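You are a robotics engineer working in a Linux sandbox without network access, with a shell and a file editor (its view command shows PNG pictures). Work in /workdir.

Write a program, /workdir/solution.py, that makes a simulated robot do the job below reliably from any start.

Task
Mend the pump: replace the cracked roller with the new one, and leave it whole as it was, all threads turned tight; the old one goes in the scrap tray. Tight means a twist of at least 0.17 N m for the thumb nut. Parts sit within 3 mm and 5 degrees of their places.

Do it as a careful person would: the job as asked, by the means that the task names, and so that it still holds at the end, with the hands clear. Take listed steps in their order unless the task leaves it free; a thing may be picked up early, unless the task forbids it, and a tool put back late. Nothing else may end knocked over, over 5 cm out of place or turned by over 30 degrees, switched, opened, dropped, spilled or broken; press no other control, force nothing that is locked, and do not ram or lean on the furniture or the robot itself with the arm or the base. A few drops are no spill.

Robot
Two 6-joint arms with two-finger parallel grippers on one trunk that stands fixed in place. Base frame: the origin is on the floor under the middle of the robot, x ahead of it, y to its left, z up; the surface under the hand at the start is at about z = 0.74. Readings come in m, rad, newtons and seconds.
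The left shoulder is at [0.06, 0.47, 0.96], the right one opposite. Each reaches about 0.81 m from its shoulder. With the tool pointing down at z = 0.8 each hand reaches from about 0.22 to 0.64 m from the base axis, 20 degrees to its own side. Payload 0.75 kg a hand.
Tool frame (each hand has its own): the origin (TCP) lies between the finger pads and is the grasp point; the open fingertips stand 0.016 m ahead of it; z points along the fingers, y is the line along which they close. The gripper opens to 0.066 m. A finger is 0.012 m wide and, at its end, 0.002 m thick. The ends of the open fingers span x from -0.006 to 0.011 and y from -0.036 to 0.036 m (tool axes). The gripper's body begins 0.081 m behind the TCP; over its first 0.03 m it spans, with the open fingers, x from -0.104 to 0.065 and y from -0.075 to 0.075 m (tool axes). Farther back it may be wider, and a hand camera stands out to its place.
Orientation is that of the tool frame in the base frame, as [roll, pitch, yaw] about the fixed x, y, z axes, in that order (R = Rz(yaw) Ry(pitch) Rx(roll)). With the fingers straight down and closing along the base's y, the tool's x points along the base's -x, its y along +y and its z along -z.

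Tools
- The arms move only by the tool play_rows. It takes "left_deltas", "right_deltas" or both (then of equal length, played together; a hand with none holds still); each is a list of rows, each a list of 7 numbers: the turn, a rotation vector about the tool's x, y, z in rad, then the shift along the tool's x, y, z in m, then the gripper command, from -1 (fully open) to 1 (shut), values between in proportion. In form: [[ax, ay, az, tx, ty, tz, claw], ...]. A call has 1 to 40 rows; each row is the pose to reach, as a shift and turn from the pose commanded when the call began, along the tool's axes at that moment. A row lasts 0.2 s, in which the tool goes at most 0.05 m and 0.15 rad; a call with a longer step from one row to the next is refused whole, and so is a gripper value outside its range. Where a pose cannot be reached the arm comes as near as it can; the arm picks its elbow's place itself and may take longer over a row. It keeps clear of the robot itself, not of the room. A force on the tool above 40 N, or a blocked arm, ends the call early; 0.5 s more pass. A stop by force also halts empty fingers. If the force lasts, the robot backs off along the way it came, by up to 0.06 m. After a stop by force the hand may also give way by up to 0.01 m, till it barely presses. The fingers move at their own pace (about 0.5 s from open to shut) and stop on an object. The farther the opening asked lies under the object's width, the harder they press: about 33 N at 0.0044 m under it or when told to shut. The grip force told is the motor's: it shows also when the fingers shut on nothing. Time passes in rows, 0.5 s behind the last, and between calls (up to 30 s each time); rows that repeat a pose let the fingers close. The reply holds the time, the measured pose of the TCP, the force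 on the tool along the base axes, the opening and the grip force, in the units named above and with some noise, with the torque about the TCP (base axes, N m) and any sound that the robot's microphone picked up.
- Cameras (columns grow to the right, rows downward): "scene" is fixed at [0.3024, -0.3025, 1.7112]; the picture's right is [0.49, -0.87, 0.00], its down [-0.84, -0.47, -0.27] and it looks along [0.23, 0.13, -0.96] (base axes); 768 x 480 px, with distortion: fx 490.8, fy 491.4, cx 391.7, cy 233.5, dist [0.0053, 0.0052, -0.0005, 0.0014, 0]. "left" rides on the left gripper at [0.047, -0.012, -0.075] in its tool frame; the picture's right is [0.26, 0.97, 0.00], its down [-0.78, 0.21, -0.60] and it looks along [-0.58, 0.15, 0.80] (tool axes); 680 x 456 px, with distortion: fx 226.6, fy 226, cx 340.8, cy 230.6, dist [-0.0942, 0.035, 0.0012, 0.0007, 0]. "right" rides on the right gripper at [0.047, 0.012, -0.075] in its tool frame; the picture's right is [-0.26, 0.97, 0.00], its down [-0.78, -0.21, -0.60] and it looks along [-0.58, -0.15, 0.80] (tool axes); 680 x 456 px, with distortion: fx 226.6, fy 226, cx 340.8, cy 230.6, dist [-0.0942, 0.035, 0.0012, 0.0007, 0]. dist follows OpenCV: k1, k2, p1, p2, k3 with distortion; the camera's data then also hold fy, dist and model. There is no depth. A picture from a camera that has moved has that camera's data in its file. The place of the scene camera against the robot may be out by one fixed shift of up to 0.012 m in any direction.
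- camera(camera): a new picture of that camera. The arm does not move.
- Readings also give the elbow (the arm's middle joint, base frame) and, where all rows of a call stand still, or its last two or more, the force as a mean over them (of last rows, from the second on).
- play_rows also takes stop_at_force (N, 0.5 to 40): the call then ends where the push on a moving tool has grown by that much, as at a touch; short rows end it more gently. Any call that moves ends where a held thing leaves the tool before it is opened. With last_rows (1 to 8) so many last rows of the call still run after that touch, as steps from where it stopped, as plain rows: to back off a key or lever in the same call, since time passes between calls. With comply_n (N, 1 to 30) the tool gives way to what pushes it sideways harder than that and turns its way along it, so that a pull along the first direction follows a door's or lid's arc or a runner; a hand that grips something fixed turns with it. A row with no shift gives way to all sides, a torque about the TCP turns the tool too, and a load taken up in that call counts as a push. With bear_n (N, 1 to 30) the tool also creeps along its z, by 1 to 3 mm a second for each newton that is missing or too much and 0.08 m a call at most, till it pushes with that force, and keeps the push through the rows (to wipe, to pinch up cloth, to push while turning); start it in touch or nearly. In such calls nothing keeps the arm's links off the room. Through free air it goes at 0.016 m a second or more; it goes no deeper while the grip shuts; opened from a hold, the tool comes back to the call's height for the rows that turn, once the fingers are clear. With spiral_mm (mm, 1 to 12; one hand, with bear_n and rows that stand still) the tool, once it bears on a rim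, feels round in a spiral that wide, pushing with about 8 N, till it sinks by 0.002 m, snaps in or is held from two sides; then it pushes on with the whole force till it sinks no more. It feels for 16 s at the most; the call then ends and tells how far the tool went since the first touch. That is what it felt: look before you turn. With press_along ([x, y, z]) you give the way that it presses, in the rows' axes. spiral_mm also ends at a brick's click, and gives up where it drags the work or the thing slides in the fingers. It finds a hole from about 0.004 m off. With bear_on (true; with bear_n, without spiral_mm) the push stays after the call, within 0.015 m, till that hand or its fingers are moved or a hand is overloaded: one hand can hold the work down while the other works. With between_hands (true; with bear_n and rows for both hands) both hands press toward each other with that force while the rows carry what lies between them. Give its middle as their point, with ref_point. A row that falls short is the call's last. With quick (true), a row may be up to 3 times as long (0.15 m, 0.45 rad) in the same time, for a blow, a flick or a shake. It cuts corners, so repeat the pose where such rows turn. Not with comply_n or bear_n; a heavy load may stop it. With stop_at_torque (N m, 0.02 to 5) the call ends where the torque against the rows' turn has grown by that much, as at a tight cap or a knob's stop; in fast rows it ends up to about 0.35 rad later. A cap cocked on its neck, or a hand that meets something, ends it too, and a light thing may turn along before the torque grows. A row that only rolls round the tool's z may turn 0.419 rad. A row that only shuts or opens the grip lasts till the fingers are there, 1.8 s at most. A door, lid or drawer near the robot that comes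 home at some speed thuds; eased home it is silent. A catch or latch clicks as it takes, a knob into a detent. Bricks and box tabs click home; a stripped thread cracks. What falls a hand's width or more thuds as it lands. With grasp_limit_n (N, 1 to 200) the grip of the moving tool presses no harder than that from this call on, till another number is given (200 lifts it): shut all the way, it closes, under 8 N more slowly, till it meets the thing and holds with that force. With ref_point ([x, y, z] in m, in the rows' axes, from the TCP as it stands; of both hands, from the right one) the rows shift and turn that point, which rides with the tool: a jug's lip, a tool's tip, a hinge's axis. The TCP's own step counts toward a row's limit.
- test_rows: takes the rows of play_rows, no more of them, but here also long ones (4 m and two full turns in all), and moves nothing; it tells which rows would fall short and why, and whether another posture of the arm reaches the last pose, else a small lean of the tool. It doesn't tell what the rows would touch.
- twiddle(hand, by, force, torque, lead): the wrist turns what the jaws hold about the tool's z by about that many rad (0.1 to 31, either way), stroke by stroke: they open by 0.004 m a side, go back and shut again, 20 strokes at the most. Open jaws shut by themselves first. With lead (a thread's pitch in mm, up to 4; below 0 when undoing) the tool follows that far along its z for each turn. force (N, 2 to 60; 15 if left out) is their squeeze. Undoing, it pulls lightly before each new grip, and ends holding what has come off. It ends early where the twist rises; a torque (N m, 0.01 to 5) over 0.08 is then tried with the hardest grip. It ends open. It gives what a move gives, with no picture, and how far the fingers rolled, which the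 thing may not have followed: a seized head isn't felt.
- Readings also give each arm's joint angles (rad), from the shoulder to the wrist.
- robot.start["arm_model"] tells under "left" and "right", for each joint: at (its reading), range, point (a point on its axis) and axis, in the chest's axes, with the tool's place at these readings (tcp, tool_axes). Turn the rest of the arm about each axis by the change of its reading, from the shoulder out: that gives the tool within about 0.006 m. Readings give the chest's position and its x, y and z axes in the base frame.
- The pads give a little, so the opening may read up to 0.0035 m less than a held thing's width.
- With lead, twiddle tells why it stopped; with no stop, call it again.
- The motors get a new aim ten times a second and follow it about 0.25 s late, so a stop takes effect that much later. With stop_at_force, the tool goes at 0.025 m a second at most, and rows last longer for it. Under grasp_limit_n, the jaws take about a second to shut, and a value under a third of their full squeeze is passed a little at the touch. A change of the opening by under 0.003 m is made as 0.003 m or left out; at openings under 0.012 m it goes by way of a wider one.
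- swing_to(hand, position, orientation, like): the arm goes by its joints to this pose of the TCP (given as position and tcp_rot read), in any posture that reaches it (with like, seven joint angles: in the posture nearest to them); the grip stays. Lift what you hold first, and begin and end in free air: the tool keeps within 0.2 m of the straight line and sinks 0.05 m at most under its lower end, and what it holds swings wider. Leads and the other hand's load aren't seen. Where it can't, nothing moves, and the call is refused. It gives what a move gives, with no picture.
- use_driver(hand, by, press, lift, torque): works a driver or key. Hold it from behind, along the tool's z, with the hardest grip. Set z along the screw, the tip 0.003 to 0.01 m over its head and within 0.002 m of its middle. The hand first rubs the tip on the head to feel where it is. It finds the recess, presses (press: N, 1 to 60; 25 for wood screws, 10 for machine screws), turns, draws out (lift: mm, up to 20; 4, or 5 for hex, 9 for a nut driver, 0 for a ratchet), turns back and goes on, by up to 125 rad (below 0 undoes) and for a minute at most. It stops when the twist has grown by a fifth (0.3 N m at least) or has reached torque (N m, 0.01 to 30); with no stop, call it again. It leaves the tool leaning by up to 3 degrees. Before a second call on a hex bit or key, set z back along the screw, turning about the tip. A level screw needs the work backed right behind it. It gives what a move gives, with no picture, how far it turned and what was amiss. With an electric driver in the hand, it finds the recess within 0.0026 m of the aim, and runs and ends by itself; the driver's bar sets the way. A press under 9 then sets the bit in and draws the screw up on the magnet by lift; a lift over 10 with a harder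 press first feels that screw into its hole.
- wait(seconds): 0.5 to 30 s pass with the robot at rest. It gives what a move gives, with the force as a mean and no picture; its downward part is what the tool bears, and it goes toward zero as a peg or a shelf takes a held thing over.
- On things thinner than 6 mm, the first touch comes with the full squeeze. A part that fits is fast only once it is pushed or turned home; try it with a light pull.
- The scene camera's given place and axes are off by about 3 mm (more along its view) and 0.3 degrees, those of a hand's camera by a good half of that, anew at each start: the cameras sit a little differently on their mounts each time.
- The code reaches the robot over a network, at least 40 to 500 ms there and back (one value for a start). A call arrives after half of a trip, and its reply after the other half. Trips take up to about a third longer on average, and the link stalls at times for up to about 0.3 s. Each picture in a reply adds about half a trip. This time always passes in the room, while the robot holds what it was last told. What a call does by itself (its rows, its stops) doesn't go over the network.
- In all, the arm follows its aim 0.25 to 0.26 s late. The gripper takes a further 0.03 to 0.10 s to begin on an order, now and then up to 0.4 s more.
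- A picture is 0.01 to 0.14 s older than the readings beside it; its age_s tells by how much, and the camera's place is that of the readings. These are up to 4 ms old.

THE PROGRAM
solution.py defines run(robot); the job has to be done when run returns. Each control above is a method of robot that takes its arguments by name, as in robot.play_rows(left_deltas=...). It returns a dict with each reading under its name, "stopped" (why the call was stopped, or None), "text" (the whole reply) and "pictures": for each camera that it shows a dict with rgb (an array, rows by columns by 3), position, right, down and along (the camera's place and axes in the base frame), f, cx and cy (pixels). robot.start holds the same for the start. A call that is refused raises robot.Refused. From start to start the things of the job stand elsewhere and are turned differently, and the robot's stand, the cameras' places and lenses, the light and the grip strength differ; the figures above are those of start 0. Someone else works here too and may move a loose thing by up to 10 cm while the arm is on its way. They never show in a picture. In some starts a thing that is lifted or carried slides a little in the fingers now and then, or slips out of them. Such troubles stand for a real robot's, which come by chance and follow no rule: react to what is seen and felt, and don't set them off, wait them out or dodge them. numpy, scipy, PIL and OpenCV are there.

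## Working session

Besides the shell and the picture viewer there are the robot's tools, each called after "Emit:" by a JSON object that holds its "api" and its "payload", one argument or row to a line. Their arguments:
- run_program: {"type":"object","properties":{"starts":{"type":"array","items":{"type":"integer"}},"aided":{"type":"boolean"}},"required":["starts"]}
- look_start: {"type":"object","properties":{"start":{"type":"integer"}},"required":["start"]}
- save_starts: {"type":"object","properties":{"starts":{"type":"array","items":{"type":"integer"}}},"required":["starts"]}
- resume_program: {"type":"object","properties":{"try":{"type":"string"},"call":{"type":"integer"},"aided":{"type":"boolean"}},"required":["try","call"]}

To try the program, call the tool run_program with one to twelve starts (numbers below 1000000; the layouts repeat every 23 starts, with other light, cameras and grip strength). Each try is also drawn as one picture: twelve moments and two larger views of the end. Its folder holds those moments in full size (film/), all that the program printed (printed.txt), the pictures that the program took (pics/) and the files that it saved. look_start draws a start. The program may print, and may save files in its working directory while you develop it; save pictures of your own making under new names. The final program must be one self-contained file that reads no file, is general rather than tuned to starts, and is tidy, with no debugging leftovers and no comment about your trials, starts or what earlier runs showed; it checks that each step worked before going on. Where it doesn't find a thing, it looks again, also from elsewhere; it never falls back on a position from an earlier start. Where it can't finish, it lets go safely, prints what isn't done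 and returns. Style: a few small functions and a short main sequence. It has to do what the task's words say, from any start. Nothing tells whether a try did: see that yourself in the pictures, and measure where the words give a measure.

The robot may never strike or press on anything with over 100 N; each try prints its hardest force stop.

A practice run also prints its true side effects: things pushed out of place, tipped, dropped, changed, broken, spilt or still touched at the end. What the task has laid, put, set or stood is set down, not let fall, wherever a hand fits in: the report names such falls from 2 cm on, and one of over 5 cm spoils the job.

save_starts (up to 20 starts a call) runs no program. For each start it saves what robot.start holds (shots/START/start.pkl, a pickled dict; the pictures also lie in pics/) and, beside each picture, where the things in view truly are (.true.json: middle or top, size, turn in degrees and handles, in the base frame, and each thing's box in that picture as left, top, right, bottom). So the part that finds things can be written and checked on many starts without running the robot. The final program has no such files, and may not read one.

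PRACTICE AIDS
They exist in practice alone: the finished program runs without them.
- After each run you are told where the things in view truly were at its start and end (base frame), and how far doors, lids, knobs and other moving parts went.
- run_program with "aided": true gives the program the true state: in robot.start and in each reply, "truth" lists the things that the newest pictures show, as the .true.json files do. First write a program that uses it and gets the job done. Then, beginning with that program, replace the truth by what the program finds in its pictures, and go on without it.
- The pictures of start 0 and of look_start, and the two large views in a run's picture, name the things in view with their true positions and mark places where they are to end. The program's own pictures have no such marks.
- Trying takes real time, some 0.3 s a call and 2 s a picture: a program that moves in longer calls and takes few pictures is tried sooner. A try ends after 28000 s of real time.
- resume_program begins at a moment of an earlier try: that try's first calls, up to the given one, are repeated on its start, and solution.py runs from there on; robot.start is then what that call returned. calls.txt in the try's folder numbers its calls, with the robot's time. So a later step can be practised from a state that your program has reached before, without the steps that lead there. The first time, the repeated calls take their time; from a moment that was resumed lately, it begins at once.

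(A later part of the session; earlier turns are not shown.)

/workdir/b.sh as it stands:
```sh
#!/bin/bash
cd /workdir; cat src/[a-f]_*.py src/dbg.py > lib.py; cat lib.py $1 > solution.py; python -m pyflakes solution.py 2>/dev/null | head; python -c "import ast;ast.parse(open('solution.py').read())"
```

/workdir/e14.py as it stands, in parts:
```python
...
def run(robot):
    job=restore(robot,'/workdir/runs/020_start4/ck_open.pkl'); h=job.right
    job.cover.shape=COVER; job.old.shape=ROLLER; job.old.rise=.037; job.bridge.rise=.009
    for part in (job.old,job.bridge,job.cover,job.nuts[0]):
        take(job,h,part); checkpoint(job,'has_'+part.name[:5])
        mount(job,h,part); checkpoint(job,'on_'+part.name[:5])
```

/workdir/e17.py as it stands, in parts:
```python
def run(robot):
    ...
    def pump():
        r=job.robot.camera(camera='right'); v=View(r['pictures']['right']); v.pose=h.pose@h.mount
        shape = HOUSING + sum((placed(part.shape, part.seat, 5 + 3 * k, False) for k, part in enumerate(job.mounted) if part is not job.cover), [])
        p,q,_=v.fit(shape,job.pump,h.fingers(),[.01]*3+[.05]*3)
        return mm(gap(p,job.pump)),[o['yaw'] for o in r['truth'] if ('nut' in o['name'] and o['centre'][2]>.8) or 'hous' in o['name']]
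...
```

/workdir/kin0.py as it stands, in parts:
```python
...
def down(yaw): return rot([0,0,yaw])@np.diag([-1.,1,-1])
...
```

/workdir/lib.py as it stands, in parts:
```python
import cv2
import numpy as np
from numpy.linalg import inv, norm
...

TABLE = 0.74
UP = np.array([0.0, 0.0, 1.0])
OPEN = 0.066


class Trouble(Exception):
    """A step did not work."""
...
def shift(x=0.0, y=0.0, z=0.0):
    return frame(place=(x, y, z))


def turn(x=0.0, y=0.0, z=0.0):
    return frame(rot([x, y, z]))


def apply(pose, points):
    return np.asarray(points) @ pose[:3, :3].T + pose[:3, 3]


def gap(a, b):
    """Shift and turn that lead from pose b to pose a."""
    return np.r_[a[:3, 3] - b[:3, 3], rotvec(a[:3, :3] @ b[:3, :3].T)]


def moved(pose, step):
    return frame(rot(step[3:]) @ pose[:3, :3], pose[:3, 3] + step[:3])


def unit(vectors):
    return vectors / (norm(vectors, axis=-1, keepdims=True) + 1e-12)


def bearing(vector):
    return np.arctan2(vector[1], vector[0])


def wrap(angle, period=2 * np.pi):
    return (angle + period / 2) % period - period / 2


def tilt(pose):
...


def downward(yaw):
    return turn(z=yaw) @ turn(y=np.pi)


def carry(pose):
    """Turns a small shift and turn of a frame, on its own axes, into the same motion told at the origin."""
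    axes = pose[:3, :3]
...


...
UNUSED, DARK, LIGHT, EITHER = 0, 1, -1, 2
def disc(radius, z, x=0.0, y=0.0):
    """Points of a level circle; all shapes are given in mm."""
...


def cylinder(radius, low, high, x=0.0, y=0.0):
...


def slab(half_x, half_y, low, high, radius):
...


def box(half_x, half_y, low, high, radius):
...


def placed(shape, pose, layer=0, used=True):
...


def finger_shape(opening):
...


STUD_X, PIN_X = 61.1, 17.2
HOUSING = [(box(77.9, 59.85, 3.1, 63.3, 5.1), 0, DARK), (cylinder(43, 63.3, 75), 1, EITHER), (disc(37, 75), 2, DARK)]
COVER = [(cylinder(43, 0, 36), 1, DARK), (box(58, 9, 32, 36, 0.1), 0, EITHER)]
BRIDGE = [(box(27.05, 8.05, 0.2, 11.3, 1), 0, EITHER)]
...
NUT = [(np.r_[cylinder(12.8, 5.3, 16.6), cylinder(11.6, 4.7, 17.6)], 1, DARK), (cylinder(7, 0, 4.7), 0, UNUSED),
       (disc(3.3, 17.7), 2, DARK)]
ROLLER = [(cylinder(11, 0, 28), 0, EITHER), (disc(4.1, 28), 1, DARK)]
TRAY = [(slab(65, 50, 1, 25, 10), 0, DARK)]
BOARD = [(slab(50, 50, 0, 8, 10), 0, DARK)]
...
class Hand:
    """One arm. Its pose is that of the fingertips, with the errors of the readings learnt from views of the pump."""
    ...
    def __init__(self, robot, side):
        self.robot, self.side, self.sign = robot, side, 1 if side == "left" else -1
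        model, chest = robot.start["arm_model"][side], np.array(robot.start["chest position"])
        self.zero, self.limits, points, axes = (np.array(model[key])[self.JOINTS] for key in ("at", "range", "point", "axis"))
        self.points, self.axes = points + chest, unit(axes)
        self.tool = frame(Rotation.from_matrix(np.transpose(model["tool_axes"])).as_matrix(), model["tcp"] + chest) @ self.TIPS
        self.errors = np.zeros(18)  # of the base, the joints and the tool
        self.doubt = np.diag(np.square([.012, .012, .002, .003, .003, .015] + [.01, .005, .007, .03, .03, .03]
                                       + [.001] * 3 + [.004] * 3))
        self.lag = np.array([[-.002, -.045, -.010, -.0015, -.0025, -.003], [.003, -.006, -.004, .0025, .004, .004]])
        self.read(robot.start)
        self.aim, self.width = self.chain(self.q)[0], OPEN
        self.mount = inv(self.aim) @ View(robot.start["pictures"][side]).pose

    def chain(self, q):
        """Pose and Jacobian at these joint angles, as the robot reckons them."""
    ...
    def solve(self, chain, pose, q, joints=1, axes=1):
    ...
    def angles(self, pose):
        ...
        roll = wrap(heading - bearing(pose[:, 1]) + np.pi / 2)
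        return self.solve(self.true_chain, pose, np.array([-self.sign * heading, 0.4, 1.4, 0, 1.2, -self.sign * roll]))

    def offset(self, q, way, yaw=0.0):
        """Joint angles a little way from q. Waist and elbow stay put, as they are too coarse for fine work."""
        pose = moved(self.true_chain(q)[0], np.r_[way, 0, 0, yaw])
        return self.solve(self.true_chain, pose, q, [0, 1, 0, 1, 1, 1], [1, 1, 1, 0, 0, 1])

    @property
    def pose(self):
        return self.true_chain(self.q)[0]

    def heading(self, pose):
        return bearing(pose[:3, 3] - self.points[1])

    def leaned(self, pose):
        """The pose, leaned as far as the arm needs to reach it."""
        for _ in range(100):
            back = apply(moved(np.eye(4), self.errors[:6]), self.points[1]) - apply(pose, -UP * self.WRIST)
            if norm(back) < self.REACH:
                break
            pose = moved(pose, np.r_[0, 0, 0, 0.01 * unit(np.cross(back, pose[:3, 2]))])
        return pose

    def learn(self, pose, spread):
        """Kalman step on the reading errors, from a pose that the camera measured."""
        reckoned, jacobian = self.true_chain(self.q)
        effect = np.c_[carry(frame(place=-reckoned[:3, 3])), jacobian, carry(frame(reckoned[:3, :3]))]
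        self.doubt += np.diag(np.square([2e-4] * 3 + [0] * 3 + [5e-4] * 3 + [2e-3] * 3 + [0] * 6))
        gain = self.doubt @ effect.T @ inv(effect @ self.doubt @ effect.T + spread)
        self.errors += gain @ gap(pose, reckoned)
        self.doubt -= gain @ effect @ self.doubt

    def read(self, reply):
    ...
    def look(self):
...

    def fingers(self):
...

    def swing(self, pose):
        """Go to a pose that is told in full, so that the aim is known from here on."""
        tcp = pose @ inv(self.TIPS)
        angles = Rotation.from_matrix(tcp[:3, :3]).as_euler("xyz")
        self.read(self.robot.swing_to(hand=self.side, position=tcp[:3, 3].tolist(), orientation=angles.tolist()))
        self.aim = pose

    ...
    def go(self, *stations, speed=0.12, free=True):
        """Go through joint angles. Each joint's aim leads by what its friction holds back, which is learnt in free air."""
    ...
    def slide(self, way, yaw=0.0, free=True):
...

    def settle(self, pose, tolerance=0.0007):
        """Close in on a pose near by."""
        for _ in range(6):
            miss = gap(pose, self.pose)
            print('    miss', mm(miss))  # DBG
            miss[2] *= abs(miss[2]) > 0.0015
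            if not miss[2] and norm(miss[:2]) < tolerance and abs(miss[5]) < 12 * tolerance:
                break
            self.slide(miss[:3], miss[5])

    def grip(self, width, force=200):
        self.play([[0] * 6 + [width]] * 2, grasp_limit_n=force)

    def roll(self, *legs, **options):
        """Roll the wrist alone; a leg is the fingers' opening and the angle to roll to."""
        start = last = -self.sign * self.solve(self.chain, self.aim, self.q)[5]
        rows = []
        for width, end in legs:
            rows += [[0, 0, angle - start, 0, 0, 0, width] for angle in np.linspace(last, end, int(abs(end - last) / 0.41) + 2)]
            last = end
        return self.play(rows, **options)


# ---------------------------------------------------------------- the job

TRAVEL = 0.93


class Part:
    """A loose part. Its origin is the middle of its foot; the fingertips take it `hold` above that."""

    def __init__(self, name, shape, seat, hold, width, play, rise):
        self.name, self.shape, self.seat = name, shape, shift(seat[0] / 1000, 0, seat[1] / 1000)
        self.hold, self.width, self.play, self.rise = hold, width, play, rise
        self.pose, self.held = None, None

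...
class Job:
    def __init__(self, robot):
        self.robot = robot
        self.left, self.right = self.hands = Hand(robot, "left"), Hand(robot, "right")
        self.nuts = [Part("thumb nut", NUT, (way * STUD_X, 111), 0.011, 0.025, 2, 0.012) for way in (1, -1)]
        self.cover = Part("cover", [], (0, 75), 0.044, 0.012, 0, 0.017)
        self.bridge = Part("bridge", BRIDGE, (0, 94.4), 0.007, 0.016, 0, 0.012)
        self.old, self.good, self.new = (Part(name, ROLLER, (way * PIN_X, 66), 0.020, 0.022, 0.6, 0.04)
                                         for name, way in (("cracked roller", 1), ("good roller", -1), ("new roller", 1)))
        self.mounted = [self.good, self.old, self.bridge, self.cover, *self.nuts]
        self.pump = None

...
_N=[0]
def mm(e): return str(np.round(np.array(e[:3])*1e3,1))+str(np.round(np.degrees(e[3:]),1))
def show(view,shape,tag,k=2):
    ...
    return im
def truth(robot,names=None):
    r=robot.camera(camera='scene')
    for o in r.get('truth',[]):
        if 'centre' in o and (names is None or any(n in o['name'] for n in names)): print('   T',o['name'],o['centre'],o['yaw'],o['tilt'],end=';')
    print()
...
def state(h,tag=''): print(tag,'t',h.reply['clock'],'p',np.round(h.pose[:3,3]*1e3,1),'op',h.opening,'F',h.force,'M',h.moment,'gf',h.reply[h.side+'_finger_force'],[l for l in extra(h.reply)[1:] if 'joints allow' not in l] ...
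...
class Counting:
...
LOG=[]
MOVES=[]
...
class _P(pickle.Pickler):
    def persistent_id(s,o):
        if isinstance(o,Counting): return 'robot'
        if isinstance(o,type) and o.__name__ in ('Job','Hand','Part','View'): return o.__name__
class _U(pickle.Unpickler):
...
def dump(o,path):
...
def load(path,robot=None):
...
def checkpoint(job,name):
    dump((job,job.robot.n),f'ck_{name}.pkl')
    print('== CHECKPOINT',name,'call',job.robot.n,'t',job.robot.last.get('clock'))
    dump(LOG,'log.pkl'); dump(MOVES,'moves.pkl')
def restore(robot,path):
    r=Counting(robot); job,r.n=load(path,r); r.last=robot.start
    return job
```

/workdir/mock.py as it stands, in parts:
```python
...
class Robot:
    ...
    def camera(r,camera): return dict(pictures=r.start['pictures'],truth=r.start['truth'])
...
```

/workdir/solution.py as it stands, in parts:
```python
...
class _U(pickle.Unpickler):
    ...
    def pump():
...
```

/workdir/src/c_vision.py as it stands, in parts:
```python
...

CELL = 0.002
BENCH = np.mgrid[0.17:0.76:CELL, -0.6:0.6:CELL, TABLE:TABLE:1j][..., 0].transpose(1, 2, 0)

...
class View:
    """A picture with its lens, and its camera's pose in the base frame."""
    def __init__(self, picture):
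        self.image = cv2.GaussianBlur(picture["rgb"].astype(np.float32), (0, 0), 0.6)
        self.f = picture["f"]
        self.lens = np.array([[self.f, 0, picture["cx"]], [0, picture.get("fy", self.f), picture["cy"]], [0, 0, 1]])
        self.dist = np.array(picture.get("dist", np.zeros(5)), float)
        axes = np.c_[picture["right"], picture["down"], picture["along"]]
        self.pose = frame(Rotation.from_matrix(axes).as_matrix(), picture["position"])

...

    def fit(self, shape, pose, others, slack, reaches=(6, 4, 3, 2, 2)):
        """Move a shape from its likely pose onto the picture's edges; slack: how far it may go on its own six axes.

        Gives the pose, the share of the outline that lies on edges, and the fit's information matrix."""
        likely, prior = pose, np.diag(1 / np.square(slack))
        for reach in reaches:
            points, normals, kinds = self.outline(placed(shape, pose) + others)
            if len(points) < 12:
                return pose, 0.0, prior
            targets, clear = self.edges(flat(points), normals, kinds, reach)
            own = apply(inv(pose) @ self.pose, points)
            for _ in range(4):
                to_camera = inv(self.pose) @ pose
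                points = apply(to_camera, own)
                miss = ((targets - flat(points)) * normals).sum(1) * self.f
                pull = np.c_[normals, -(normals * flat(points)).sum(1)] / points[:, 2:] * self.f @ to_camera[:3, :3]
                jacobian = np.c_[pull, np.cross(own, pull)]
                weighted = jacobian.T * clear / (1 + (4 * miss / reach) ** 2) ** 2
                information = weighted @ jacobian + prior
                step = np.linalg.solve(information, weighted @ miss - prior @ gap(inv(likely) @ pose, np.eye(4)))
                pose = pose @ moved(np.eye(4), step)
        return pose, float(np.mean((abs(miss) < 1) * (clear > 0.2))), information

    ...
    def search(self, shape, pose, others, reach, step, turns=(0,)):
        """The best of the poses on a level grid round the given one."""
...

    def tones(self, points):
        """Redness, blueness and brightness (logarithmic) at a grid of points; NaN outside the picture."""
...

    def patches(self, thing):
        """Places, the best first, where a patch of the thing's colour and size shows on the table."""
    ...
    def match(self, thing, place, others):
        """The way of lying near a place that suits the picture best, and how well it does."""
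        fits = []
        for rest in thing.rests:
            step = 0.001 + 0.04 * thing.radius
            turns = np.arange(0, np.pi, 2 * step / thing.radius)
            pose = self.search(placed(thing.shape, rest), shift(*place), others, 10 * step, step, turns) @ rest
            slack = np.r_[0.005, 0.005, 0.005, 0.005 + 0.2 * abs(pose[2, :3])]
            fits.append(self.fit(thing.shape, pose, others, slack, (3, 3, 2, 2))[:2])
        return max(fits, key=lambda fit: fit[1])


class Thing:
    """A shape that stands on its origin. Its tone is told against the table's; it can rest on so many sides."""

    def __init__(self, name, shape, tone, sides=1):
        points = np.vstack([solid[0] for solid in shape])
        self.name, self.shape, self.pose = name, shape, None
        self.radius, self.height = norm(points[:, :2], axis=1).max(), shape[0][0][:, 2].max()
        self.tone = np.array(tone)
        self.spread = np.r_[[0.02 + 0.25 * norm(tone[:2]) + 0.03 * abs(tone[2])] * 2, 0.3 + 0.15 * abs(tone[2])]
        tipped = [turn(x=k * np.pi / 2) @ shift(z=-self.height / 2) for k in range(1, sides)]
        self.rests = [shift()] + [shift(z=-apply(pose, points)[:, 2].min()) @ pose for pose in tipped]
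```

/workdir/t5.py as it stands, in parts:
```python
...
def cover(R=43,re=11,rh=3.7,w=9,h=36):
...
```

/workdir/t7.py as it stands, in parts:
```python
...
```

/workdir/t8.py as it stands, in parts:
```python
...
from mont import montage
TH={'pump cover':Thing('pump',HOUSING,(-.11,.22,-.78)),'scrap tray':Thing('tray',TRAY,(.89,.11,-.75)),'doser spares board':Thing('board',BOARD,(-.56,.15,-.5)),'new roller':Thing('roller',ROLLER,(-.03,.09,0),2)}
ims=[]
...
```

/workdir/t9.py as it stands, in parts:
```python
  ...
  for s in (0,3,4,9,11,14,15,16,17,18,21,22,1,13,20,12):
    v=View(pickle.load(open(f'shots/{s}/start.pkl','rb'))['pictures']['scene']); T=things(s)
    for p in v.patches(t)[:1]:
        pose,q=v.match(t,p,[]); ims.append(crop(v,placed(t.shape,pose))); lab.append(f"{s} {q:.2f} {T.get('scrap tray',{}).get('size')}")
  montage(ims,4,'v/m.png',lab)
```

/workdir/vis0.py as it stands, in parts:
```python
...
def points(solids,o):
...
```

View /workdir/v/m.png

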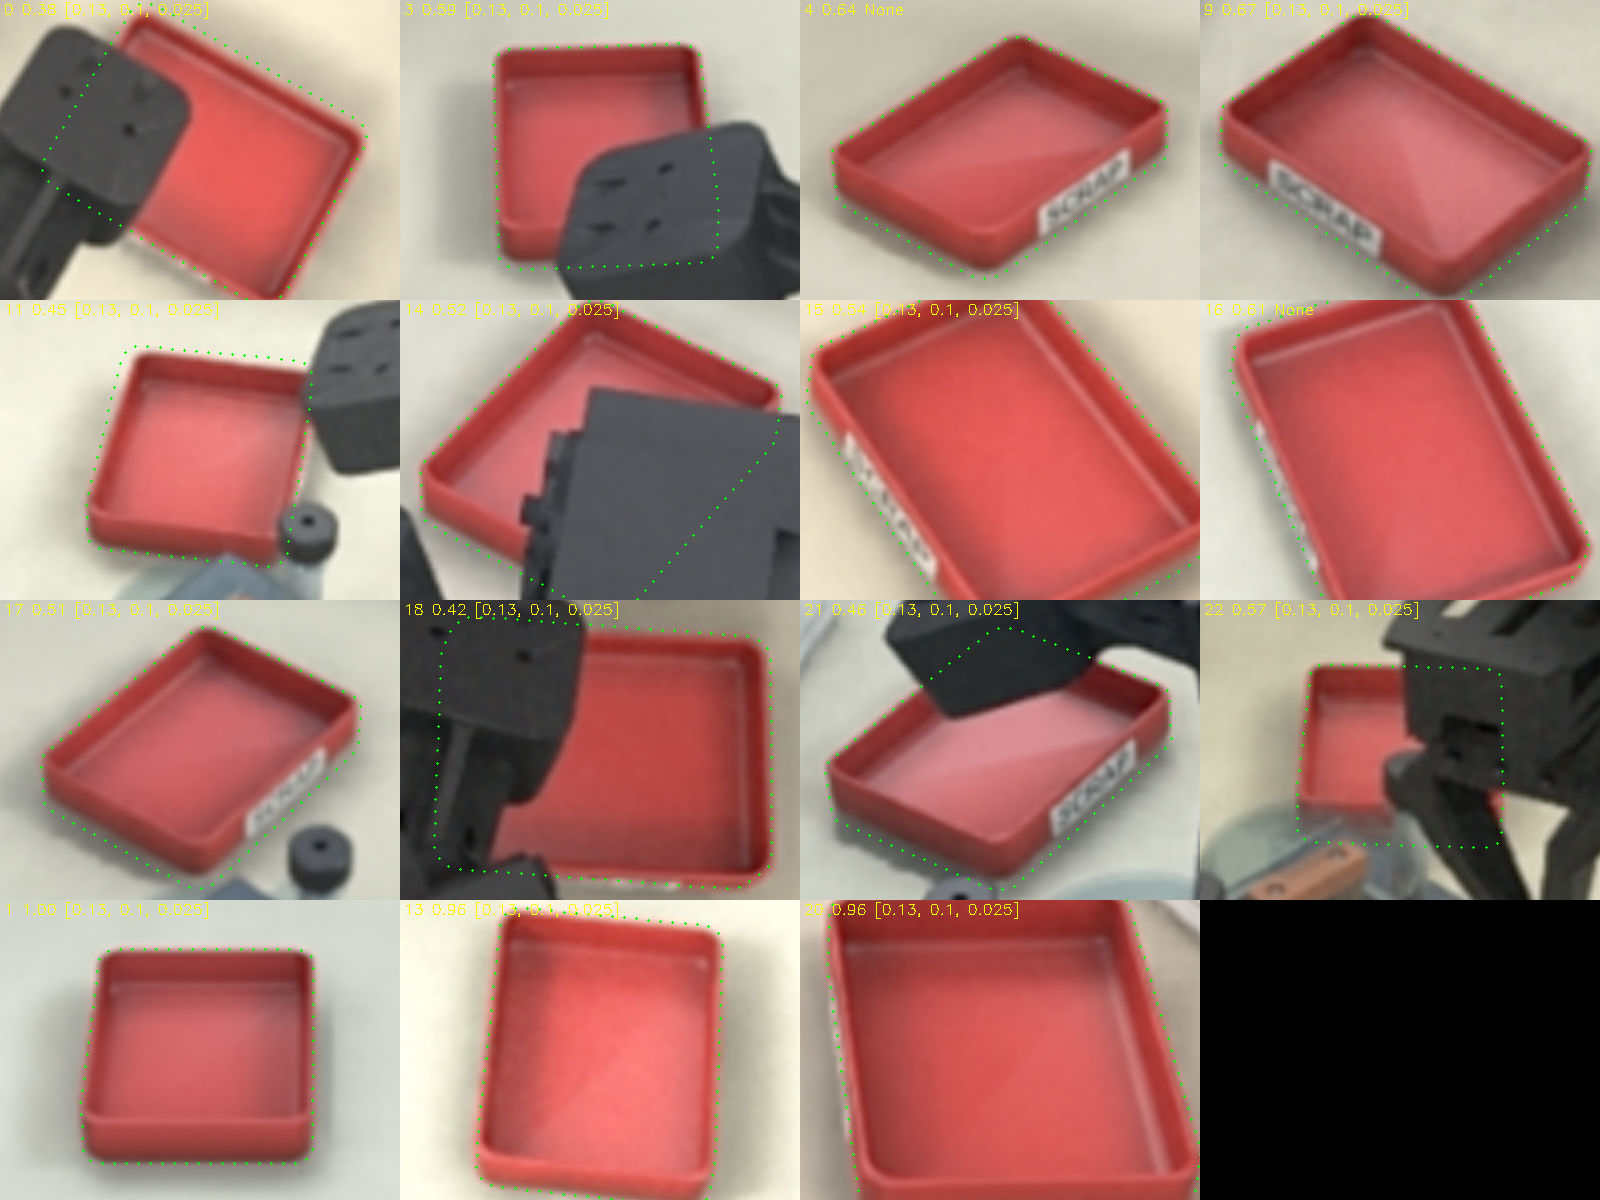

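```bash
cd /workdir && sed -i 's/slack, (3, 3, 2, 2))\[:2\]/slack)[:2]/' src/c_vision.py && ./b.sh e17.py; cat > t10.py <<'E'
from t7 import *
import itertools
t=Thing('tray',TRAY,(.89,.11,-.75)); D=[]
for s in (4,9,11,15,16,17,1,13,20,5,6,7,8,19):
    v=View(pickle.load(open(f'shots/{s}/start.pkl','rb'))['pictures']['scene'])
    pose,q=v.match(t,v.patches(t)[0],[]); D.append((v,shift(*pose[:2,3],TABLE)@turn(z=bearing(pose[:,0]))))
R=[]
for a,c,z,r in itertools.product((0,.5,1),(2,3,4,5),(24,25),(8,10)):
    sh=[(np.r_[slab(65-a,50-a,z,z,r),slab(65-c,50-c,.5,.5,r)],0,DARK)]
    F=[v.fit(sh,p,[],[.005]*3+[.005,.005,.2]) for v,p in D]
    R.append((np.mean([f[1] for f in F]).round(3),np.mean([f[0][2,3]-TABLE for f in F]).round(4),a,c,z,r))
for r in sorted(R)[::-1][:14]: print(*r)
E
python t10.py
```

```text
0.909 -0.0002 0.5 2 24 8
0.906 -0.0001 0 3 24 8
0.902 0.0007 1 2 24 8
0.899 -0.0014 0 2 24 8
0.896 -0.0004 0.5 3 25 8
0.889 -0.0012 0 2 24 10
0.887 -0.0028 0 2 25 8
0.886 0.0002 0 3 24 10
0.886 0.0 0.5 2 24 10
0.883 0.001 0.5 3 24 8
0.881 0.0003 1 3 25 8
0.881 -0.0015 0 3 25 8
0.879 -0.0007 1 2 25 8
0.877 -0.0017 0.5 2 25 8
```

```bash
cd /workdir && cp src/e_job.py /tmp/e_job_old.py && python - <<'E'
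p='src/b_shapes.py'; s=open(p).read()
s=s.replace("slab(65, 50, 1, 25, 10)","slab(64, 49, 1.5, 24, 8)")
s=s.replace("COVER = [(cylinder(43, 0, 36), 1, DARK)","COVER = [(box(15, 6, 36, 52, 1), 0, UNUSED), (cylinder(43, 0, 36), 1, DARK)")
open(p,'w').write(s)
p='src/a_geom.py'; s=open(p).read()
s=s.replace("import cv2\n","from contextlib import suppress\n\nimport cv2\n")
s=s.replace('''def downward(yaw):''','''def apart(a, b):
    """Level distance between two poses."""
    return norm(a[:2, 3] - b[:2, 3])


def downward(yaw):''')
open(p,'w').write(s)
p='src/d_hand.py'; s=open(p).read()
s=s.replace('''        self.mount = inv(self.aim) @ View(robot.start["pictures"][side]).pose
''','''        self.mount = inv(self.aim) @ View(robot.start["pictures"][side]).pose
        self.calibrated = False
''')
s=s.replace('''    def heading(self, pose):
        return bearing(pose[:3, 3] - self.points[1])
''','''    @property
    def shoulder(self):
        return moved(np.eye(4), self.errors[:6]) @ shift(*self.points[1])

    def heading(self, pose):
        return bearing((pose - self.shoulder)[:, 3])
''')
s=s.replace("back = apply(moved(np.eye(4), self.errors[:6]), self.points[1]) - apply","back = self.shoulder[:3, 3] - apply")
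s=s.replace('''        """Kalman step on the reading errors, from a pose that the camera measured."""''','''        """Kalman step on the reading errors, from a pose that the camera measured. False if it is past belief."""''')
s=s.replace('''        gain = self.doubt @ effect.T @ inv(effect @ self.doubt @ effect.T + spread)
        self.errors += gain @ gap(pose, reckoned)
        self.doubt -= gain @ effect @ self.doubt
''','''        miss, weight = gap(pose, reckoned), inv(effect @ self.doubt @ effect.T + spread)
        print('chi', int(miss @ weight @ miss))  # DBG
        if miss @ weight @ miss > 80:
            return False
        gain = self.doubt @ effect.T @ weight
        self.errors += gain @ miss
        self.doubt -= gain @ effect @ self.doubt
        return True
''')
s=s.replace('''    def swing(self, pose):''','''    def see_fingers(self):
        """Find out where the camera sits against the fingertips."""
        view, shape = self.look(), finger_shape(self.opening)
        pose, quality, _ = view.fit(shape, view.search(shape, self.pose, [], 0.006, 0.001), [], [0.005] * 3 + [1e-4] * 3)
        print(self.side, 'fingers', mm(gap(inv(self.pose) @ pose, shift())), round(quality, 2)); show(view, placed(shape, pose), 'fingers')  # DBG
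        if quality > 0.5:
            self.mount = inv(pose) @ view.pose

    def swing(self, pose):''')
a=s.index('    def settle(');
s=s[:a]+'''    def settle(self, pose, tolerance=0.0007):
        """Close in on a pose near by, urging the joints on where they stick."""
        miss, urge = gap(pose, self.pose), 0
        for _ in range(6):
            print('    miss', mm(miss))  # DBG
            way = miss[:3] * [1, 1, abs(miss[2]) > 0.0015]
            if norm(way) < tolerance and abs(miss[5]) < 12 * tolerance:
                break
            self.slide(way + urge * unit(way), miss[5])
            before, miss = miss, gap(pose, self.pose)
            urge = urge + 0.0006 if norm((miss - before)[:3]) < 0.0003 else 0
        if norm(miss[:3]) > 0.007:
            raise Trouble("something is in the fingers' way")

    def above(self, pose):
        return self.angles(self.leaned(shift(z=TRAVEL - pose[2, 3]) @ pose))

    def hover(self, pose, height=0.025):
        """Travel to a place from which the shoulder can lower the tool to this pose."""
        q = self.angles(self.leaned(pose))
        self.go(self.above(self.pose), self.above(pose), self.offset(q, UP * (height + 0.02)), self.offset(q, UP * height))

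    def park(self):
        self.swing(shift(0.33, 0.48 * self.sign, 0.96) @ downward(0))

    def grip(self, width):
        self.play([[0] * 6 + [width]] * 2, grasp_limit_n=HARD)

    def roll(self, width, angle, pace=0.41, **options):
        """Set the fingers' opening, then roll the wrist alone to this angle."""
        by = angle + self.sign * self.solve(self.chain, self.aim, self.q)[5]
        return self.play([[0, 0, step, 0, 0, 0, width] for step in np.linspace(0, by, int(abs(by) / pace) + 2)], **options)


'''
open(p,'w').write(s)
p='src/a_geom.py'; s=open(p).read()
s=s.replace('''TABLE = 0.74
UP = np.array([0.0, 0.0, 1.0])
OPEN = 0.066
''','''TABLE, TRAVEL = 0.74, 0.93  # heights of the table, and of the fingertips on longer ways
OPEN, EMPTY, HARD = 0.066, 0.006, 200  # widest opening, opening that holds nothing, and no limit on the grip
UP = np.array([0.0, 0.0, 1.0])
''')
open(p,'w').write(s)
E
cat > src/e_job.py <<'E'
# ---------------------------------------------------------------- the job

TIGHT, LOOSE, PITCH = 0.111, 0.117, 0.001  # a nut's heights on the pump, and its way in one turn
LOOKOUTS = [np.array([x, side * y, TABLE]) for side in (1, -1)
            for x, y in ((0.6, 0.15), (0.6, 0.35), (0.42, 0.4), (0.42, 0.2), (0.26, 0.25), (0.26, 0.05))]


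class Part(Thing):
    """A loose part of the pump, which comes free `rise` above its seat.

    The fingers take it `hold` above its foot, and at its seat up to `play` rad off square (0: it is not round)."""

    def __init__(self, name, shape, tone, sides, seat, rise, hold, play):
        super().__init__(name, shape, tone, sides)
        self.seat, self.rise, self.hold, self.play = shift(seat[0] / 1000, 0, seat[1]), rise, hold, play

    def grasp(self, hand, pose):
        """The tool's pose in the part's frame, to take it from above as it stands or lies at `pose`."""
        upright, lying = pose[2, 2] > 0.7, abs(pose[2, 2]) < 0.7
        play = 0 if lying else self.play
        off = wrap(hand.heading(pose) - bearing(pose[:, 0]), np.pi)
        place = apply(pose, UP * (self.hold if upright else self.height / 2))
        tool = hand.leaned(shift(*place) @ downward(hand.heading(pose) - off + np.clip(off, -play, play)))
        return inv(pose) @ tool @ shift(z=0.003 - 0.008 * tilt(tool))

    def span(self, held):
        """An opening that clears the part."""
        return min(np.ptp(apply(inv(held), self.shape[0][0])[:, 1]) + 0.013, OPEN)


class Bench:
    """What is known of the things on the table. One hand works at a time, while the other is parked."""

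    def __init__(self, robot):
        self.robot = robot
        self.hands = [Hand(robot, "left"), Hand(robot, "right")]
        self.pump = Thing("pump", HOUSING, (-0.11, 0.22, -0.78))
        self.tray = Thing("scrap tray", TRAY, (0.89, 0.11, -0.75))
        self.board = Thing("spares board", BOARD, (-0.56, 0.15, -0.5))
        self.nuts = [Part("thumb nut", NUT, (-0.07, 0.19, -1.45), 4, (way * STUD_X, TIGHT), 0.006, 0.011, 2) for way in (1, -1)]
        self.cover = Part("cover", COVER, (-0.07, 0.07, -0.3), 1, (0, 0.075), 0.016, 0.044, 0)
        self.bridge = Part("bridge", BRIDGE, (0.57, -0.38, -0.8), 2, (0, 0.0944), 0.009, 0.007, 0)
        self.old = Part("cracked roller", ROLLER, (0.22, -0.3, -0.75), 2, (PIN_X, 0.066), 0.037, 0.02, 0.6)
        self.new = Part("new roller", ROLLER, (-0.03, 0.09, 0), 2, (PIN_X, 0.066), 0.037, 0.02, 0.6)
        self.mounted = [self.old, self.bridge, self.cover, *self.nuts]
        self.things = [self.pump, self.tray, self.board, self.new, *self.mounted]
        self.hand, self.load, self.held = self.hands[0], None, None  # held: the tool's pose in the load's frame

    def seat(self, part):
        return self.pump.pose @ part.seat

    def nearest(self, pose, wanted=None):
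        """The hand for a place: the wanted one if it is in easy reach, else the nearer one."""
        if wanted and apart(wanted.shoulder, pose) < Hand.REACH:
            return wanted
        return min(self.hands, key=lambda hand: apart(hand.shoulder, pose))

    def use(self, hand):
        if hand is not self.hand:
            self.hand.park()
            self.hand = hand
        if not hand.calibrated and self.pump.pose is not None:
            self.face(self.pump.pose)
            self.sight()
            hand.calibrated = True

    def face(self, pose):
        """Bring the hand's camera over a place, or as near as it goes."""
        hand, reach = self.hand, np.clip(apart(self.hand.shoulder, pose) - 0.01, 0.26, 0.62)
        place = apply(hand.shoulder @ turn(z=hand.heading(pose)), [reach, 0, 0])
        hand.width = hand.width if self.load else OPEN
        hand.go(hand.above(hand.pose), hand.above(shift(*place) @ downward(hand.heading(pose))))

    def hiding(self, but=None):
        """The fingers and their load, which hide things from the hand's camera."""
        if self.load in (None, but):
            return self.hand.fingers()
        return self.hand.fingers() + placed(self.load.opaque, self.hand.pose @ inv(self.held), 30, False)

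    def sight(self):
        """Look at the pump, and learn from it where the hand truly is, or else where the pump has slid to."""
        hand, likely = self.hand, self.pump.pose
        view, others, slack = hand.look(), self.hiding(), [0.01] * 3 + [0.05] * 3
        shape = HOUSING + sum((placed(part.opaque, part.seat, 5, False) for part in self.mounted), [])
        pose, quality, information = view.fit(shape, likely, others, slack)
        if quality < 0.85:
            pose = view.search(shape, likely, others, 0.04, 0.002, np.linspace(-0.12, 0.12, 7))
            pose, quality, information = view.fit(shape, pose, others, slack, WIDE)
        measured = likely @ inv(pose) @ hand.pose
        print('  sight', mm(gap(measured, hand.pose)), round(quality, 2), end=' '); quality < .9 and show(view, placed(shape, pose) + others, 'sight') is None  # DBG
        if quality < 0.65:
            raise Trouble("the pump is not where it was")
        lever = carry(shift(*-measured[:3, 3]) @ likely)
        if not hand.learn(measured, 4 * lever @ inv(information) @ lever.T + np.diag([1e-8] * 3 + [1e-6] * 3)):
            self.place_pump(pose, likely)
        view.pose = hand.pose @ hand.mount
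        return view

    def place_pump(self, pose, before):
        """Take the pump to stand level at this pose, and the same way round as before."""
        yaw = bearing(before[:, 0]) + wrap(bearing(pose[:, 0]) - bearing(before[:, 0]), np.pi)
        self.pump.pose = shift(*pose[:2, 3], TABLE) @ turn(z=yaw)
        print('PUMP', mm(gap(self.pump.pose, shift())))  # DBG

    def measure(self, part, view, likely):
        """Where a part is in a close view."""
        others = self.hiding(part)
        pose, quality, _ = view.fit(part.shape, likely, others, np.r_[[0.002] * 3, 0.01 + 0.03 * abs(likely[2, :3])])
        for start in (likely, view.search(part.shape, likely, others, 0.012, 0.001)):
            other, merit, _ = view.fit(part.shape, start, others, [0.004] * 3 + [0.1] * 3, WIDE)
            if merit > quality + 0.12:
                pose, quality = other, merit
        print('  measure', part.name, mm(gap(pose, likely)), round(quality, 2)); show(view, placed(part.shape, pose) + others, part.name[:3]); LOG.append((part.name, _N[0], view.raw, view.pose, likely, pose, others))  # DBG
        if quality < (0.55 if part.opaque else 0.35):
            raise Trouble(f"the {part.name} is not where it should be")
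        return pose

    def overview(self):
        self.hand.park()
        return View(self.robot.camera(camera="scene")["pictures"]["scene"])

    def close_view(self, pose):
        self.use(self.hand if self.load else self.nearest(pose, self.hand))
        self.face(pose)
        return self.hand.look()

    def views(self, thing):
        """Ever more views in which a thing may show: where it was, where its colour shows, and all over the table."""
        if thing.pose is not None:
            yield self.close_view(thing.pose)
        overview = self.overview()
        if not isinstance(thing, Part):
            yield overview
        for place in overview.patches(thing) + LOOKOUTS:
            yield self.close_view(shift(*place))

    def find(self, thing):
        for view in self.views(thing):
            others = self.hiding() + ([] if thing is self.pump else placed(HOUSING, self.pump.pose, 10, False))
            places = [place for place in view.patches(thing) if view.f * thing.radius > 7 * norm(place - view.pose[:3, 3])]
            pose, quality = max((view.match(thing, place, others) for place in places), key=lambda fit: fit[1], default=(None, 0))
            print(' find', thing.name, len(places), round(quality, 2), quality and mm(gap(pose, shift()))); show(view, quality and placed(thing.shape, pose) + others, 'find'); LOG.append(('find ' + thing.name, _N[0], view.raw, view.pose, None, pose, others))  # DBG
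            if quality > 0.65:
                thing.pose = pose
                return
        raise Trouble(f"the {thing.name} is nowhere to be seen")

    def find_pump(self):
        before, self.pump.pose = self.pump.pose, None
        try:
            self.find(self.pump)
            self.place_pump(self.pump.pose, shift() if before is None else before)
        except Trouble:
            self.pump.pose = before
            raise

    def free_spot(self, part, hands):
        """A place on the table with room for a part and the fingers, which all these hands reach."""
        places = BENCH[::5, ::5].reshape(-1, 3)
        away = lambda pose: norm(places[:, :2] - pose[:2, 3], axis=1)
        reach = np.array([away(hand.shoulder) for hand in hands])
        fit = (reach.min(0) > 0.28) & (reach.max(0) < 0.575) & (places[:, 0] > 0.2 + part.radius) & (abs(places[:, 1]) < 0.5)
        room = np.min([away(thing.pose) - thing.radius - part.radius - 0.04 * (thing is self.pump) for thing in self.things
                       if thing.pose is not None and thing not in (part, *self.mounted)], axis=0)
        merit = np.minimum(room, 0.05) - 0.1 * away(shift(0.33, 0.28 * np.mean([hand.sign for hand in hands])))
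        return shift(*places[fit][merit[fit].argmax()])


class Job(Bench):
    """The work. Each step raises Trouble if its check fails, and can be begun again after `recover`."""

    def check_hold(self, view):
        """See how the load sits in the fingers now."""
        self.held = inv(self.measure(self.load, view, self.hand.pose @ inv(self.held))) @ self.hand.pose

    def reach_for(self, part, held):
        """Bring the open fingers round a part."""
        hand, mounted = self.hand, part in self.mounted
        hand.width = part.span(held)
        hand.hover((self.seat(part) if mounted else part.pose) @ held)
        view = self.sight() if mounted else hand.look()
        part.pose = self.seat(part) if mounted else self.measure(part, view, part.pose)
        hand.settle(part.pose @ held, 0.001)

    def take(self, part, held):
        hand = self.hand
        self.reach_for(part, held)
        hand.grip(0)
        state(hand, 'gripped')  # DBG
        self.load, self.held = part, inv(part.pose) @ hand.pose
        if part in self.mounted:
            self.mounted.remove(part)
        hand.slide(UP * (part.rise + 0.012), free=False)
        if hand.opening < EMPTY:
            raise Trouble(f"the fingers missed the {part.name}")
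        with suppress(Trouble):
            self.check_hold(hand.look())

    def let_go(self):
        hand, part = self.hand, self.load
        part.pose, self.load = hand.pose @ inv(self.held), None
        hand.grip(part.span(self.held))
        hand.slide(UP * 0.03)

    def put(self, pose):
        """Set the load down."""
        hand, part = self.hand, self.load
        hand.hover(pose @ self.held, 0.015)
        with suppress(Trouble):
            self.check_hold(hand.look())
        if hand.opening < EMPTY:
            raise Trouble(f"the {part.name} has slipped out")
        hand.slide(UP * (part.foot(pose) - part.foot(hand.pose @ inv(self.held)) - 0.004), free=False)
        state(hand, 'down'); print(mm(gap(hand.pose @ inv(self.held), pose)))  # DBG
        self.let_go()
        part.pose = self.measure(part, hand.look(), part.resting(part.pose))

    def set_aside(self, *others):
        """Set the load on a free spot, in reach of other hands too. If it lies, its top points at the shoulder."""
        hand, part = self.hand, self.load
        spot, rest = self.free_spot(part, {hand, *others}), part.rest(part.pose)
        back = rest[:, 2] if abs(rest[2, 2]) < 0.7 else (rest @ self.held)[:, 0]
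        self.put(spot @ turn(z=hand.heading(spot) - bearing(-back)) @ rest)

    def tip_up(self, part):
        """Give a part a quarter turn: take it aslant, and set it down aslant with the wrist rolled half round."""
        middle, heading = shift(*apply(part.pose, UP * part.height / 2)), self.hand.heading(part.pose)
        self.take(part, inv(part.pose) @ middle @ downward(heading) @ turn(y=-0.8) @ shift(z=0.002))
        pose = middle @ downward(heading + 2.7) @ turn(y=0.68) @ inv(self.held)
        self.put(shift(z=TABLE - part.foot(pose)) @ pose)

    def bring(self, part, hand):
        """See to it that a loose part stands upright in easy reach of a hand."""
        for _ in range(4):
            if part.pose is not None:
                self.use(self.nearest(part.pose, hand))
            self.find(part)
            upright = part.pose[2, 2] > 0.7
            if upright and apart(hand.shoulder, part.pose) < Hand.REACH:
                return
            self.use(self.nearest(part.pose, self.hand))
            if upright:
                self.square_up(part)
            self.take(part, part.grasp(self.hand, part.pose))
            self.set_aside(*([hand] if upright else self.hands))
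            if not upright:
                self.tip_up(part)
        raise Trouble(f"the {part.name} does not stand in reach")

    def square_up(self, part, held=downward(0)):
        """Of the poses that an upright part's symmetry allows, choose the one that lets the hand face it."""
        angle = self.hand.heading(part.pose) - bearing(-(part.pose @ held)[:, 0])
        part.pose = part.pose @ turn(z=angle if part.play else angle - wrap(angle, np.pi))

    def fetch(self, part, goal):
        """Get a part into the hand that serves a goal, held as that goal needs it."""
        hand = self.nearest(self.tray.pose if part is self.old else self.pump.pose)
        if part in self.mounted:
            self.use(self.nearest(self.pump.pose))
            self.take(part, part.grasp(self.hand, self.seat(part)))
            if self.hand is hand:
                return
            self.set_aside(hand)
        self.bring(part, hand)
        self.use(hand)
        held = part.grasp(hand, goal)
        self.square_up(part, held)
        self.take(part, held)

    def press_home(self, part):
        """Lower the load onto its seat, ever more firmly where it sticks once it is in. True if it gets there."""
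        hand, push, before = self.hand, 0.003, 1
        while push < 0.03:
            miss = gap(self.seat(part), hand.pose @ inv(self.held))
            left = -miss[2]
            print('  press', mm(miss), hand.force)  # DBG
            if left > before - 0.001:
                if left < 0.0025:
                    self.check_hold(self.sight())
                    return (hand.pose @ inv(self.held) - self.seat(part))[2, 3] < 0.003
                if left > part.rise - 0.003:
                    break
                push += 0.005
            before = left
            hand.slide(np.r_[miss[:2], -min(left, 0.009) - push], free=False)
        return False

    def mount(self, part):
        hand = self.hand
        self.fetch(part, self.seat(part))
        hand = self.hand
        hand.hover(self.seat(part) @ self.held, part.rise + 0.014)
        for k in range(8):
            self.check_hold(self.sight())
            aside = apply(turn(z=2.4 * k), [0.0005 * np.sqrt(k), 0, part.rise + 0.005])
            entry = shift(*aside) @ self.seat(part) @ self.held
            hand.go(hand.angles(entry), speed=0.04)
            hand.settle(entry, 0.0005)
            if self.press_home(part):
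                break
            hand.slide(UP * (entry[2, 3] - hand.pose[2, 3] + 0.008), free=False)
        else:
            raise Trouble(f"the {part.name} does not go onto its seat")
        self.mounted.append(part)
        self.let_go()
        self.check_seat(part)

    def check_seat(self, part):
        view = self.sight()
        pose = inv(self.seat(part)) @ self.measure(part, view, self.seat(part))
        if norm(pose[:3, 3]) > 0.0028 or tilt(pose) > 0.08:
            raise Trouble(f"the {part.name} does not sit as it should")

    def stroke(self, nut, sweep, force, **options):
        """Roll back with open fingers, grip the nut and turn it from -sweep to sweep. True if the twist ended that."""
        hand, rise = self.hand, nut.seat[2, 3] - TIGHT
        hand.roll(0.035, -sweep)
        with suppress(Trouble):
            self.sight()
        pose = self.seat(nut) @ nut.grasp(hand, self.seat(nut))
        pose = pose @ turn(z=bearing((inv(pose) @ hand.pose)[:, 0]))
        *aside, depth = (inv(pose) @ hand.pose)[:3, 3]
        if norm(aside) > 0.002 or not -0.002 < depth < rise + 0.004 - 0.007 * tilt(pose):
            hand.settle(pose @ shift(z=np.clip(depth, 0, rise)), 0.0012)
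        stopped = hand.roll(0, sweep, grasp_limit_n=force, **options)
        state(hand, f'stroke {sweep} twist {hand.twist:.2f}')  # DBG
        if hand.opening < 0.018:
            raise Trouble("the fingers lost the thumb nut")
        nut.seat[2, 3] = np.clip(nut.seat[2, 3] - PITCH * sweep / np.pi, TIGHT, LOOSE)
        if stopped:
            hand.go(hand.q, free=False)
        return bool(stopped)

    def unscrew(self, nut):
        self.use(self.nearest(self.pump.pose))
        self.reach_for(nut, nut.grasp(self.hand, self.seat(nut)))
        self.stroke(nut, -0.4, HARD)
        while nut.seat[2, 3] < LOOSE:
            self.stroke(nut, -2.8, 9)
        self.stroke(nut, -2.8, 9)
        self.leave(nut)

    def tighten(self, nut):
        """Spin a nut down, slowly at the last, then turn it on in short strokes till two have felt a firm twist."""
        self.use(self.nearest(self.pump.pose))
        hand, snug, firm = self.hand, False, 0
        self.reach_for(nut, nut.grasp(hand, self.seat(nut)))
        while nut.seat[2, 3] > TIGHT + 0.002:
            self.stroke(nut, 2.8, 9)
        for _ in range(12):
            if snug:
                self.stroke(nut, 0.08, HARD)
                snug, firm = hand.twist > 0.12, firm + (hand.twist > 0.27)
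            else:
                snug = self.stroke(nut, 2.7, 18, pace=0.145, stop_at_torque=0.13)
            if firm == 2:
                return self.leave(nut)
        raise Trouble("the thumb nut does not get tight")

    def leave(self, nut):
        """Draw the fingers off a nut, and check that it has come as far as it was turned."""
        self.hand.roll(0.037, 0)
        self.hand.slide(UP * 0.03)
        pose = self.measure(nut, self.sight(), self.seat(nut))
        self.hand.go(self.hand.above(self.hand.pose))
        self.hand.swing(self.hand.aim)
        if abs(pose[2, 3] - self.seat(nut)[2, 3]) > 0.002:
            nut.seat[2, 3] = np.clip(pose[2, 3] - TABLE, TIGHT, LOOSE)
            raise Trouble("the thumb nut has not followed the fingers")

    def look_round(self):
        for hand in self.hands:
            hand.park()
            hand.see_fingers()
        self.find_pump()
        self.find(self.tray)
        for place in self.overview().patches(self.board)[:1]:
            self.board.pose = shift(*place)

    def lay_ready(self):
        self.bring(self.new, self.nearest(self.pump.pose))

    def take_off(self, part):
        if part in self.mounted:
            self.fetch(part, self.seat(part))
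            self.set_aside()
        else:
            self.find(part)

    def spot_crack(self):
        """The cracked roller is the one that has gone brown."""
        self.use(self.nearest(self.pump.pose))
        self.face(self.pump.pose)
        tops = np.array([disc(7.5, 94, x) for x in (-PIN_X, PIN_X)])
        brown = np.median(self.sight().tones(apply(self.pump.pose, tops)) @ [1, -1, 0], axis=1)
        print('brown', brown)  # DBG
        if not abs(brown[1] - brown[0]) > 0.2:
            raise Trouble("the rollers look alike")
        self.old.seat = self.new.seat = shift(np.sign(brown[1] - brown[0]) * PIN_X / 1000, 0, 0.066)

    def in_tray(self):
        self.find(self.tray)
        self.find(self.old)
        middle = apply(inv(self.tray.pose) @ self.old.pose, UP * self.old.height / 2)
        return (abs(middle) < [0.06, 0.045, 0.03]).all()

    def scrap(self):
        if self.old in self.mounted or not self.in_tray():
            self.fetch(self.old, self.tray.pose)
            self.find(self.tray)
            spot = shift(*self.tray.pose[:2, 3], TABLE + 0.004)
            self.put(spot @ turn(z=self.hand.heading(spot) - bearing(-self.held[:, 0])))

    def recover(self):
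        """Come clear with empty fingers, whatever was going on."""
        hand, part = self.hand, self.load
        if part or hand.opening > EMPTY:
            hand.grip(0 if part else min(hand.opening + 0.012, max(hand.width, 0.037)))
        if part and hand.opening < EMPTY:
            part.pose, self.load = hand.pose @ inv(self.held), None
            if apart(part.pose, self.seat(part)) < 0.005:
                self.mounted.append(part)
        if hand.pose[2, 3] < TRAVEL - 0.02:
            hand.slide(UP * 0.04, free=False)
            hand.go(hand.above(hand.pose))
        hand.swing(hand.aim)
        if self.load:
            self.set_aside()

    def attempt(self, step, *arguments):
        for again in range(5):
            try:
                if again:
                    self.recover()
                    self.find_pump()
                step(*arguments)
                return True
            except (Trouble, self.robot.Refused) as trouble:
                print(f"Trouble: {trouble}.")
                state(self.hand, 'trouble'); truth(self.robot)  # DBG
        return False

    def steps(self):
        yield "find the pump and the scrap tray", self.look_round
        yield "lay the new roller ready", self.lay_ready
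        for nut in self.nuts:
            yield "unscrew a thumb nut", self.unscrew, nut
            yield "take it off", self.take_off, nut
        for part in (self.cover, self.bridge):
            yield f"take off the {part.name}", self.take_off, part
        yield "tell which roller is cracked", self.spot_crack
        yield "put it in the scrap tray", self.scrap
        for part in (self.new, self.bridge, self.cover):
            yield f"mount the {part.name}", self.mount, part
        for nut in self.nuts:
            yield "set a thumb nut on", self.mount, nut
            yield "turn it tight", self.tighten, nut
        yield "check the scrap tray", self.scrap


E
cat > src/z_run.py <<'E'
def run(robot):
    robot = Counting(robot)  # DBG
    job = Job(robot)
    steps = list(job.steps())
    if RESUME: job = restore(robot._r, RESUME[0]); steps = list(job.steps())[RESUME[1]:]  # DBG
    while steps and job.attempt(*steps[0][1:]):
        steps.pop(0)
        checkpoint(job, str(18 - len(steps)))  # DBG
        if 18 - len(steps) == STOP: break  # DBG
    with suppress(Trouble, robot.Refused):
        if steps:
            job.recover()
        job.hand.park()
    print("Not done: " + "; ".join(step[0] for step in steps) + "." if steps else "The pump is mended.")
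    dump(LOG, 'log.pkl')  # DBG
E
python - <<'E'
p='src/c_vision.py'; s=open(p).read()
s=s.replace('''        self.f = picture["f"]
''','''        self.f = picture["f"]
        self.raw = {k: v for k, v in picture.items()}  # DBG
''')
s=s.replace("CELL = 0.002\n","WIDE = (14, 10, 6, 4, 3, 2, 2)  # how far edges are sought, in pixels, round by round\nCELL = 0.002\n")
s=s.replace("reaches=(6, 4, 3, 2, 2)","reaches=WIDE[2:]")
a=s.index('class Thing')
s=s[:a]+'''class Thing:
    """A shape that stands on its origin. Its tone is told against the table's; it can rest on so many sides."""

    def __init__(self, name, shape, tone, sides=1):
        self.name, self.shape, self.tone, self.pose = name, shape, np.array(tone), None
        self.opaque = [] if shape is COVER else shape
        self.points = np.vstack([solid[0] for solid in shape])
        self.radius, self.height = norm(self.points[:, :2], axis=1).max(), shape[0][0][:, 2].max()
        self.spread = np.r_[[0.02 + 0.25 * norm(tone[:2]) + 0.03 * abs(tone[2])] * 2, 0.3 + 0.15 * abs(tone[2])]
        tipped = [turn(x=k * np.pi / 2) @ shift(z=-self.height / 2) for k in range(1, sides)]
        self.rests = [shift()] + [shift(z=-self.foot(pose)) @ pose for pose in tipped]

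    def foot(self, pose):
        return apply(pose, self.points)[:, 2].min()

    def rest(self, pose):
        """The way of resting that is nearest to a pose."""
        return max(self.rests, key=lambda rest: rest[2, :3] @ pose[2, :3])

    def resting(self, pose):
        """The pose into which the thing settles when it is let go."""
        base = pose @ inv(self.rest(pose))
        return shift(*base[:2, 3], self.foot(pose)) @ turn(z=bearing(base[:, 0])) @ self.rest(pose)


'''
open(p,'w').write(s)
p='src/dbg.py'; s=open(p).read()
s=s.replace("('Job','Hand','Part','View')","('Job','Hand','Part','View','Thing')").replace("LOG=[]\n","LOG=[]\nRESUME=None\nSTOP=99\n")
s=s.replace("    dump(LOG,'log.pkl'); dump(MOVES,'moves.pkl')\n","")
s=s.replace("'t',job.robot.last.get('clock'))","'t',job.hand.reply['clock'])")
s=s.replace("def truth(robot,names=None):\n","def truth(robot,names=None):\n    if 'truth' not in robot.start: return\n")
s=s.replace("    return job\n","    job.cover.shape=COVER\n    return job\n")
open(p,'w').write(s)
E
cat > b.sh <<'E'
#!/bin/bash
# usage: b.sh [extra python line]   (debug build)
cd /workdir; cat src/[a-f]_*.py src/dbg.py > lib.py; (cat lib.py; if [ -f "$1" ]; then cat $1; else cat src/z_run.py; echo "$1"; fi) > solution.py; python -c "import ast;ast.parse(open('solution.py').read())"
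E
./b.sh STOP=2
```

```text
(no output)
```

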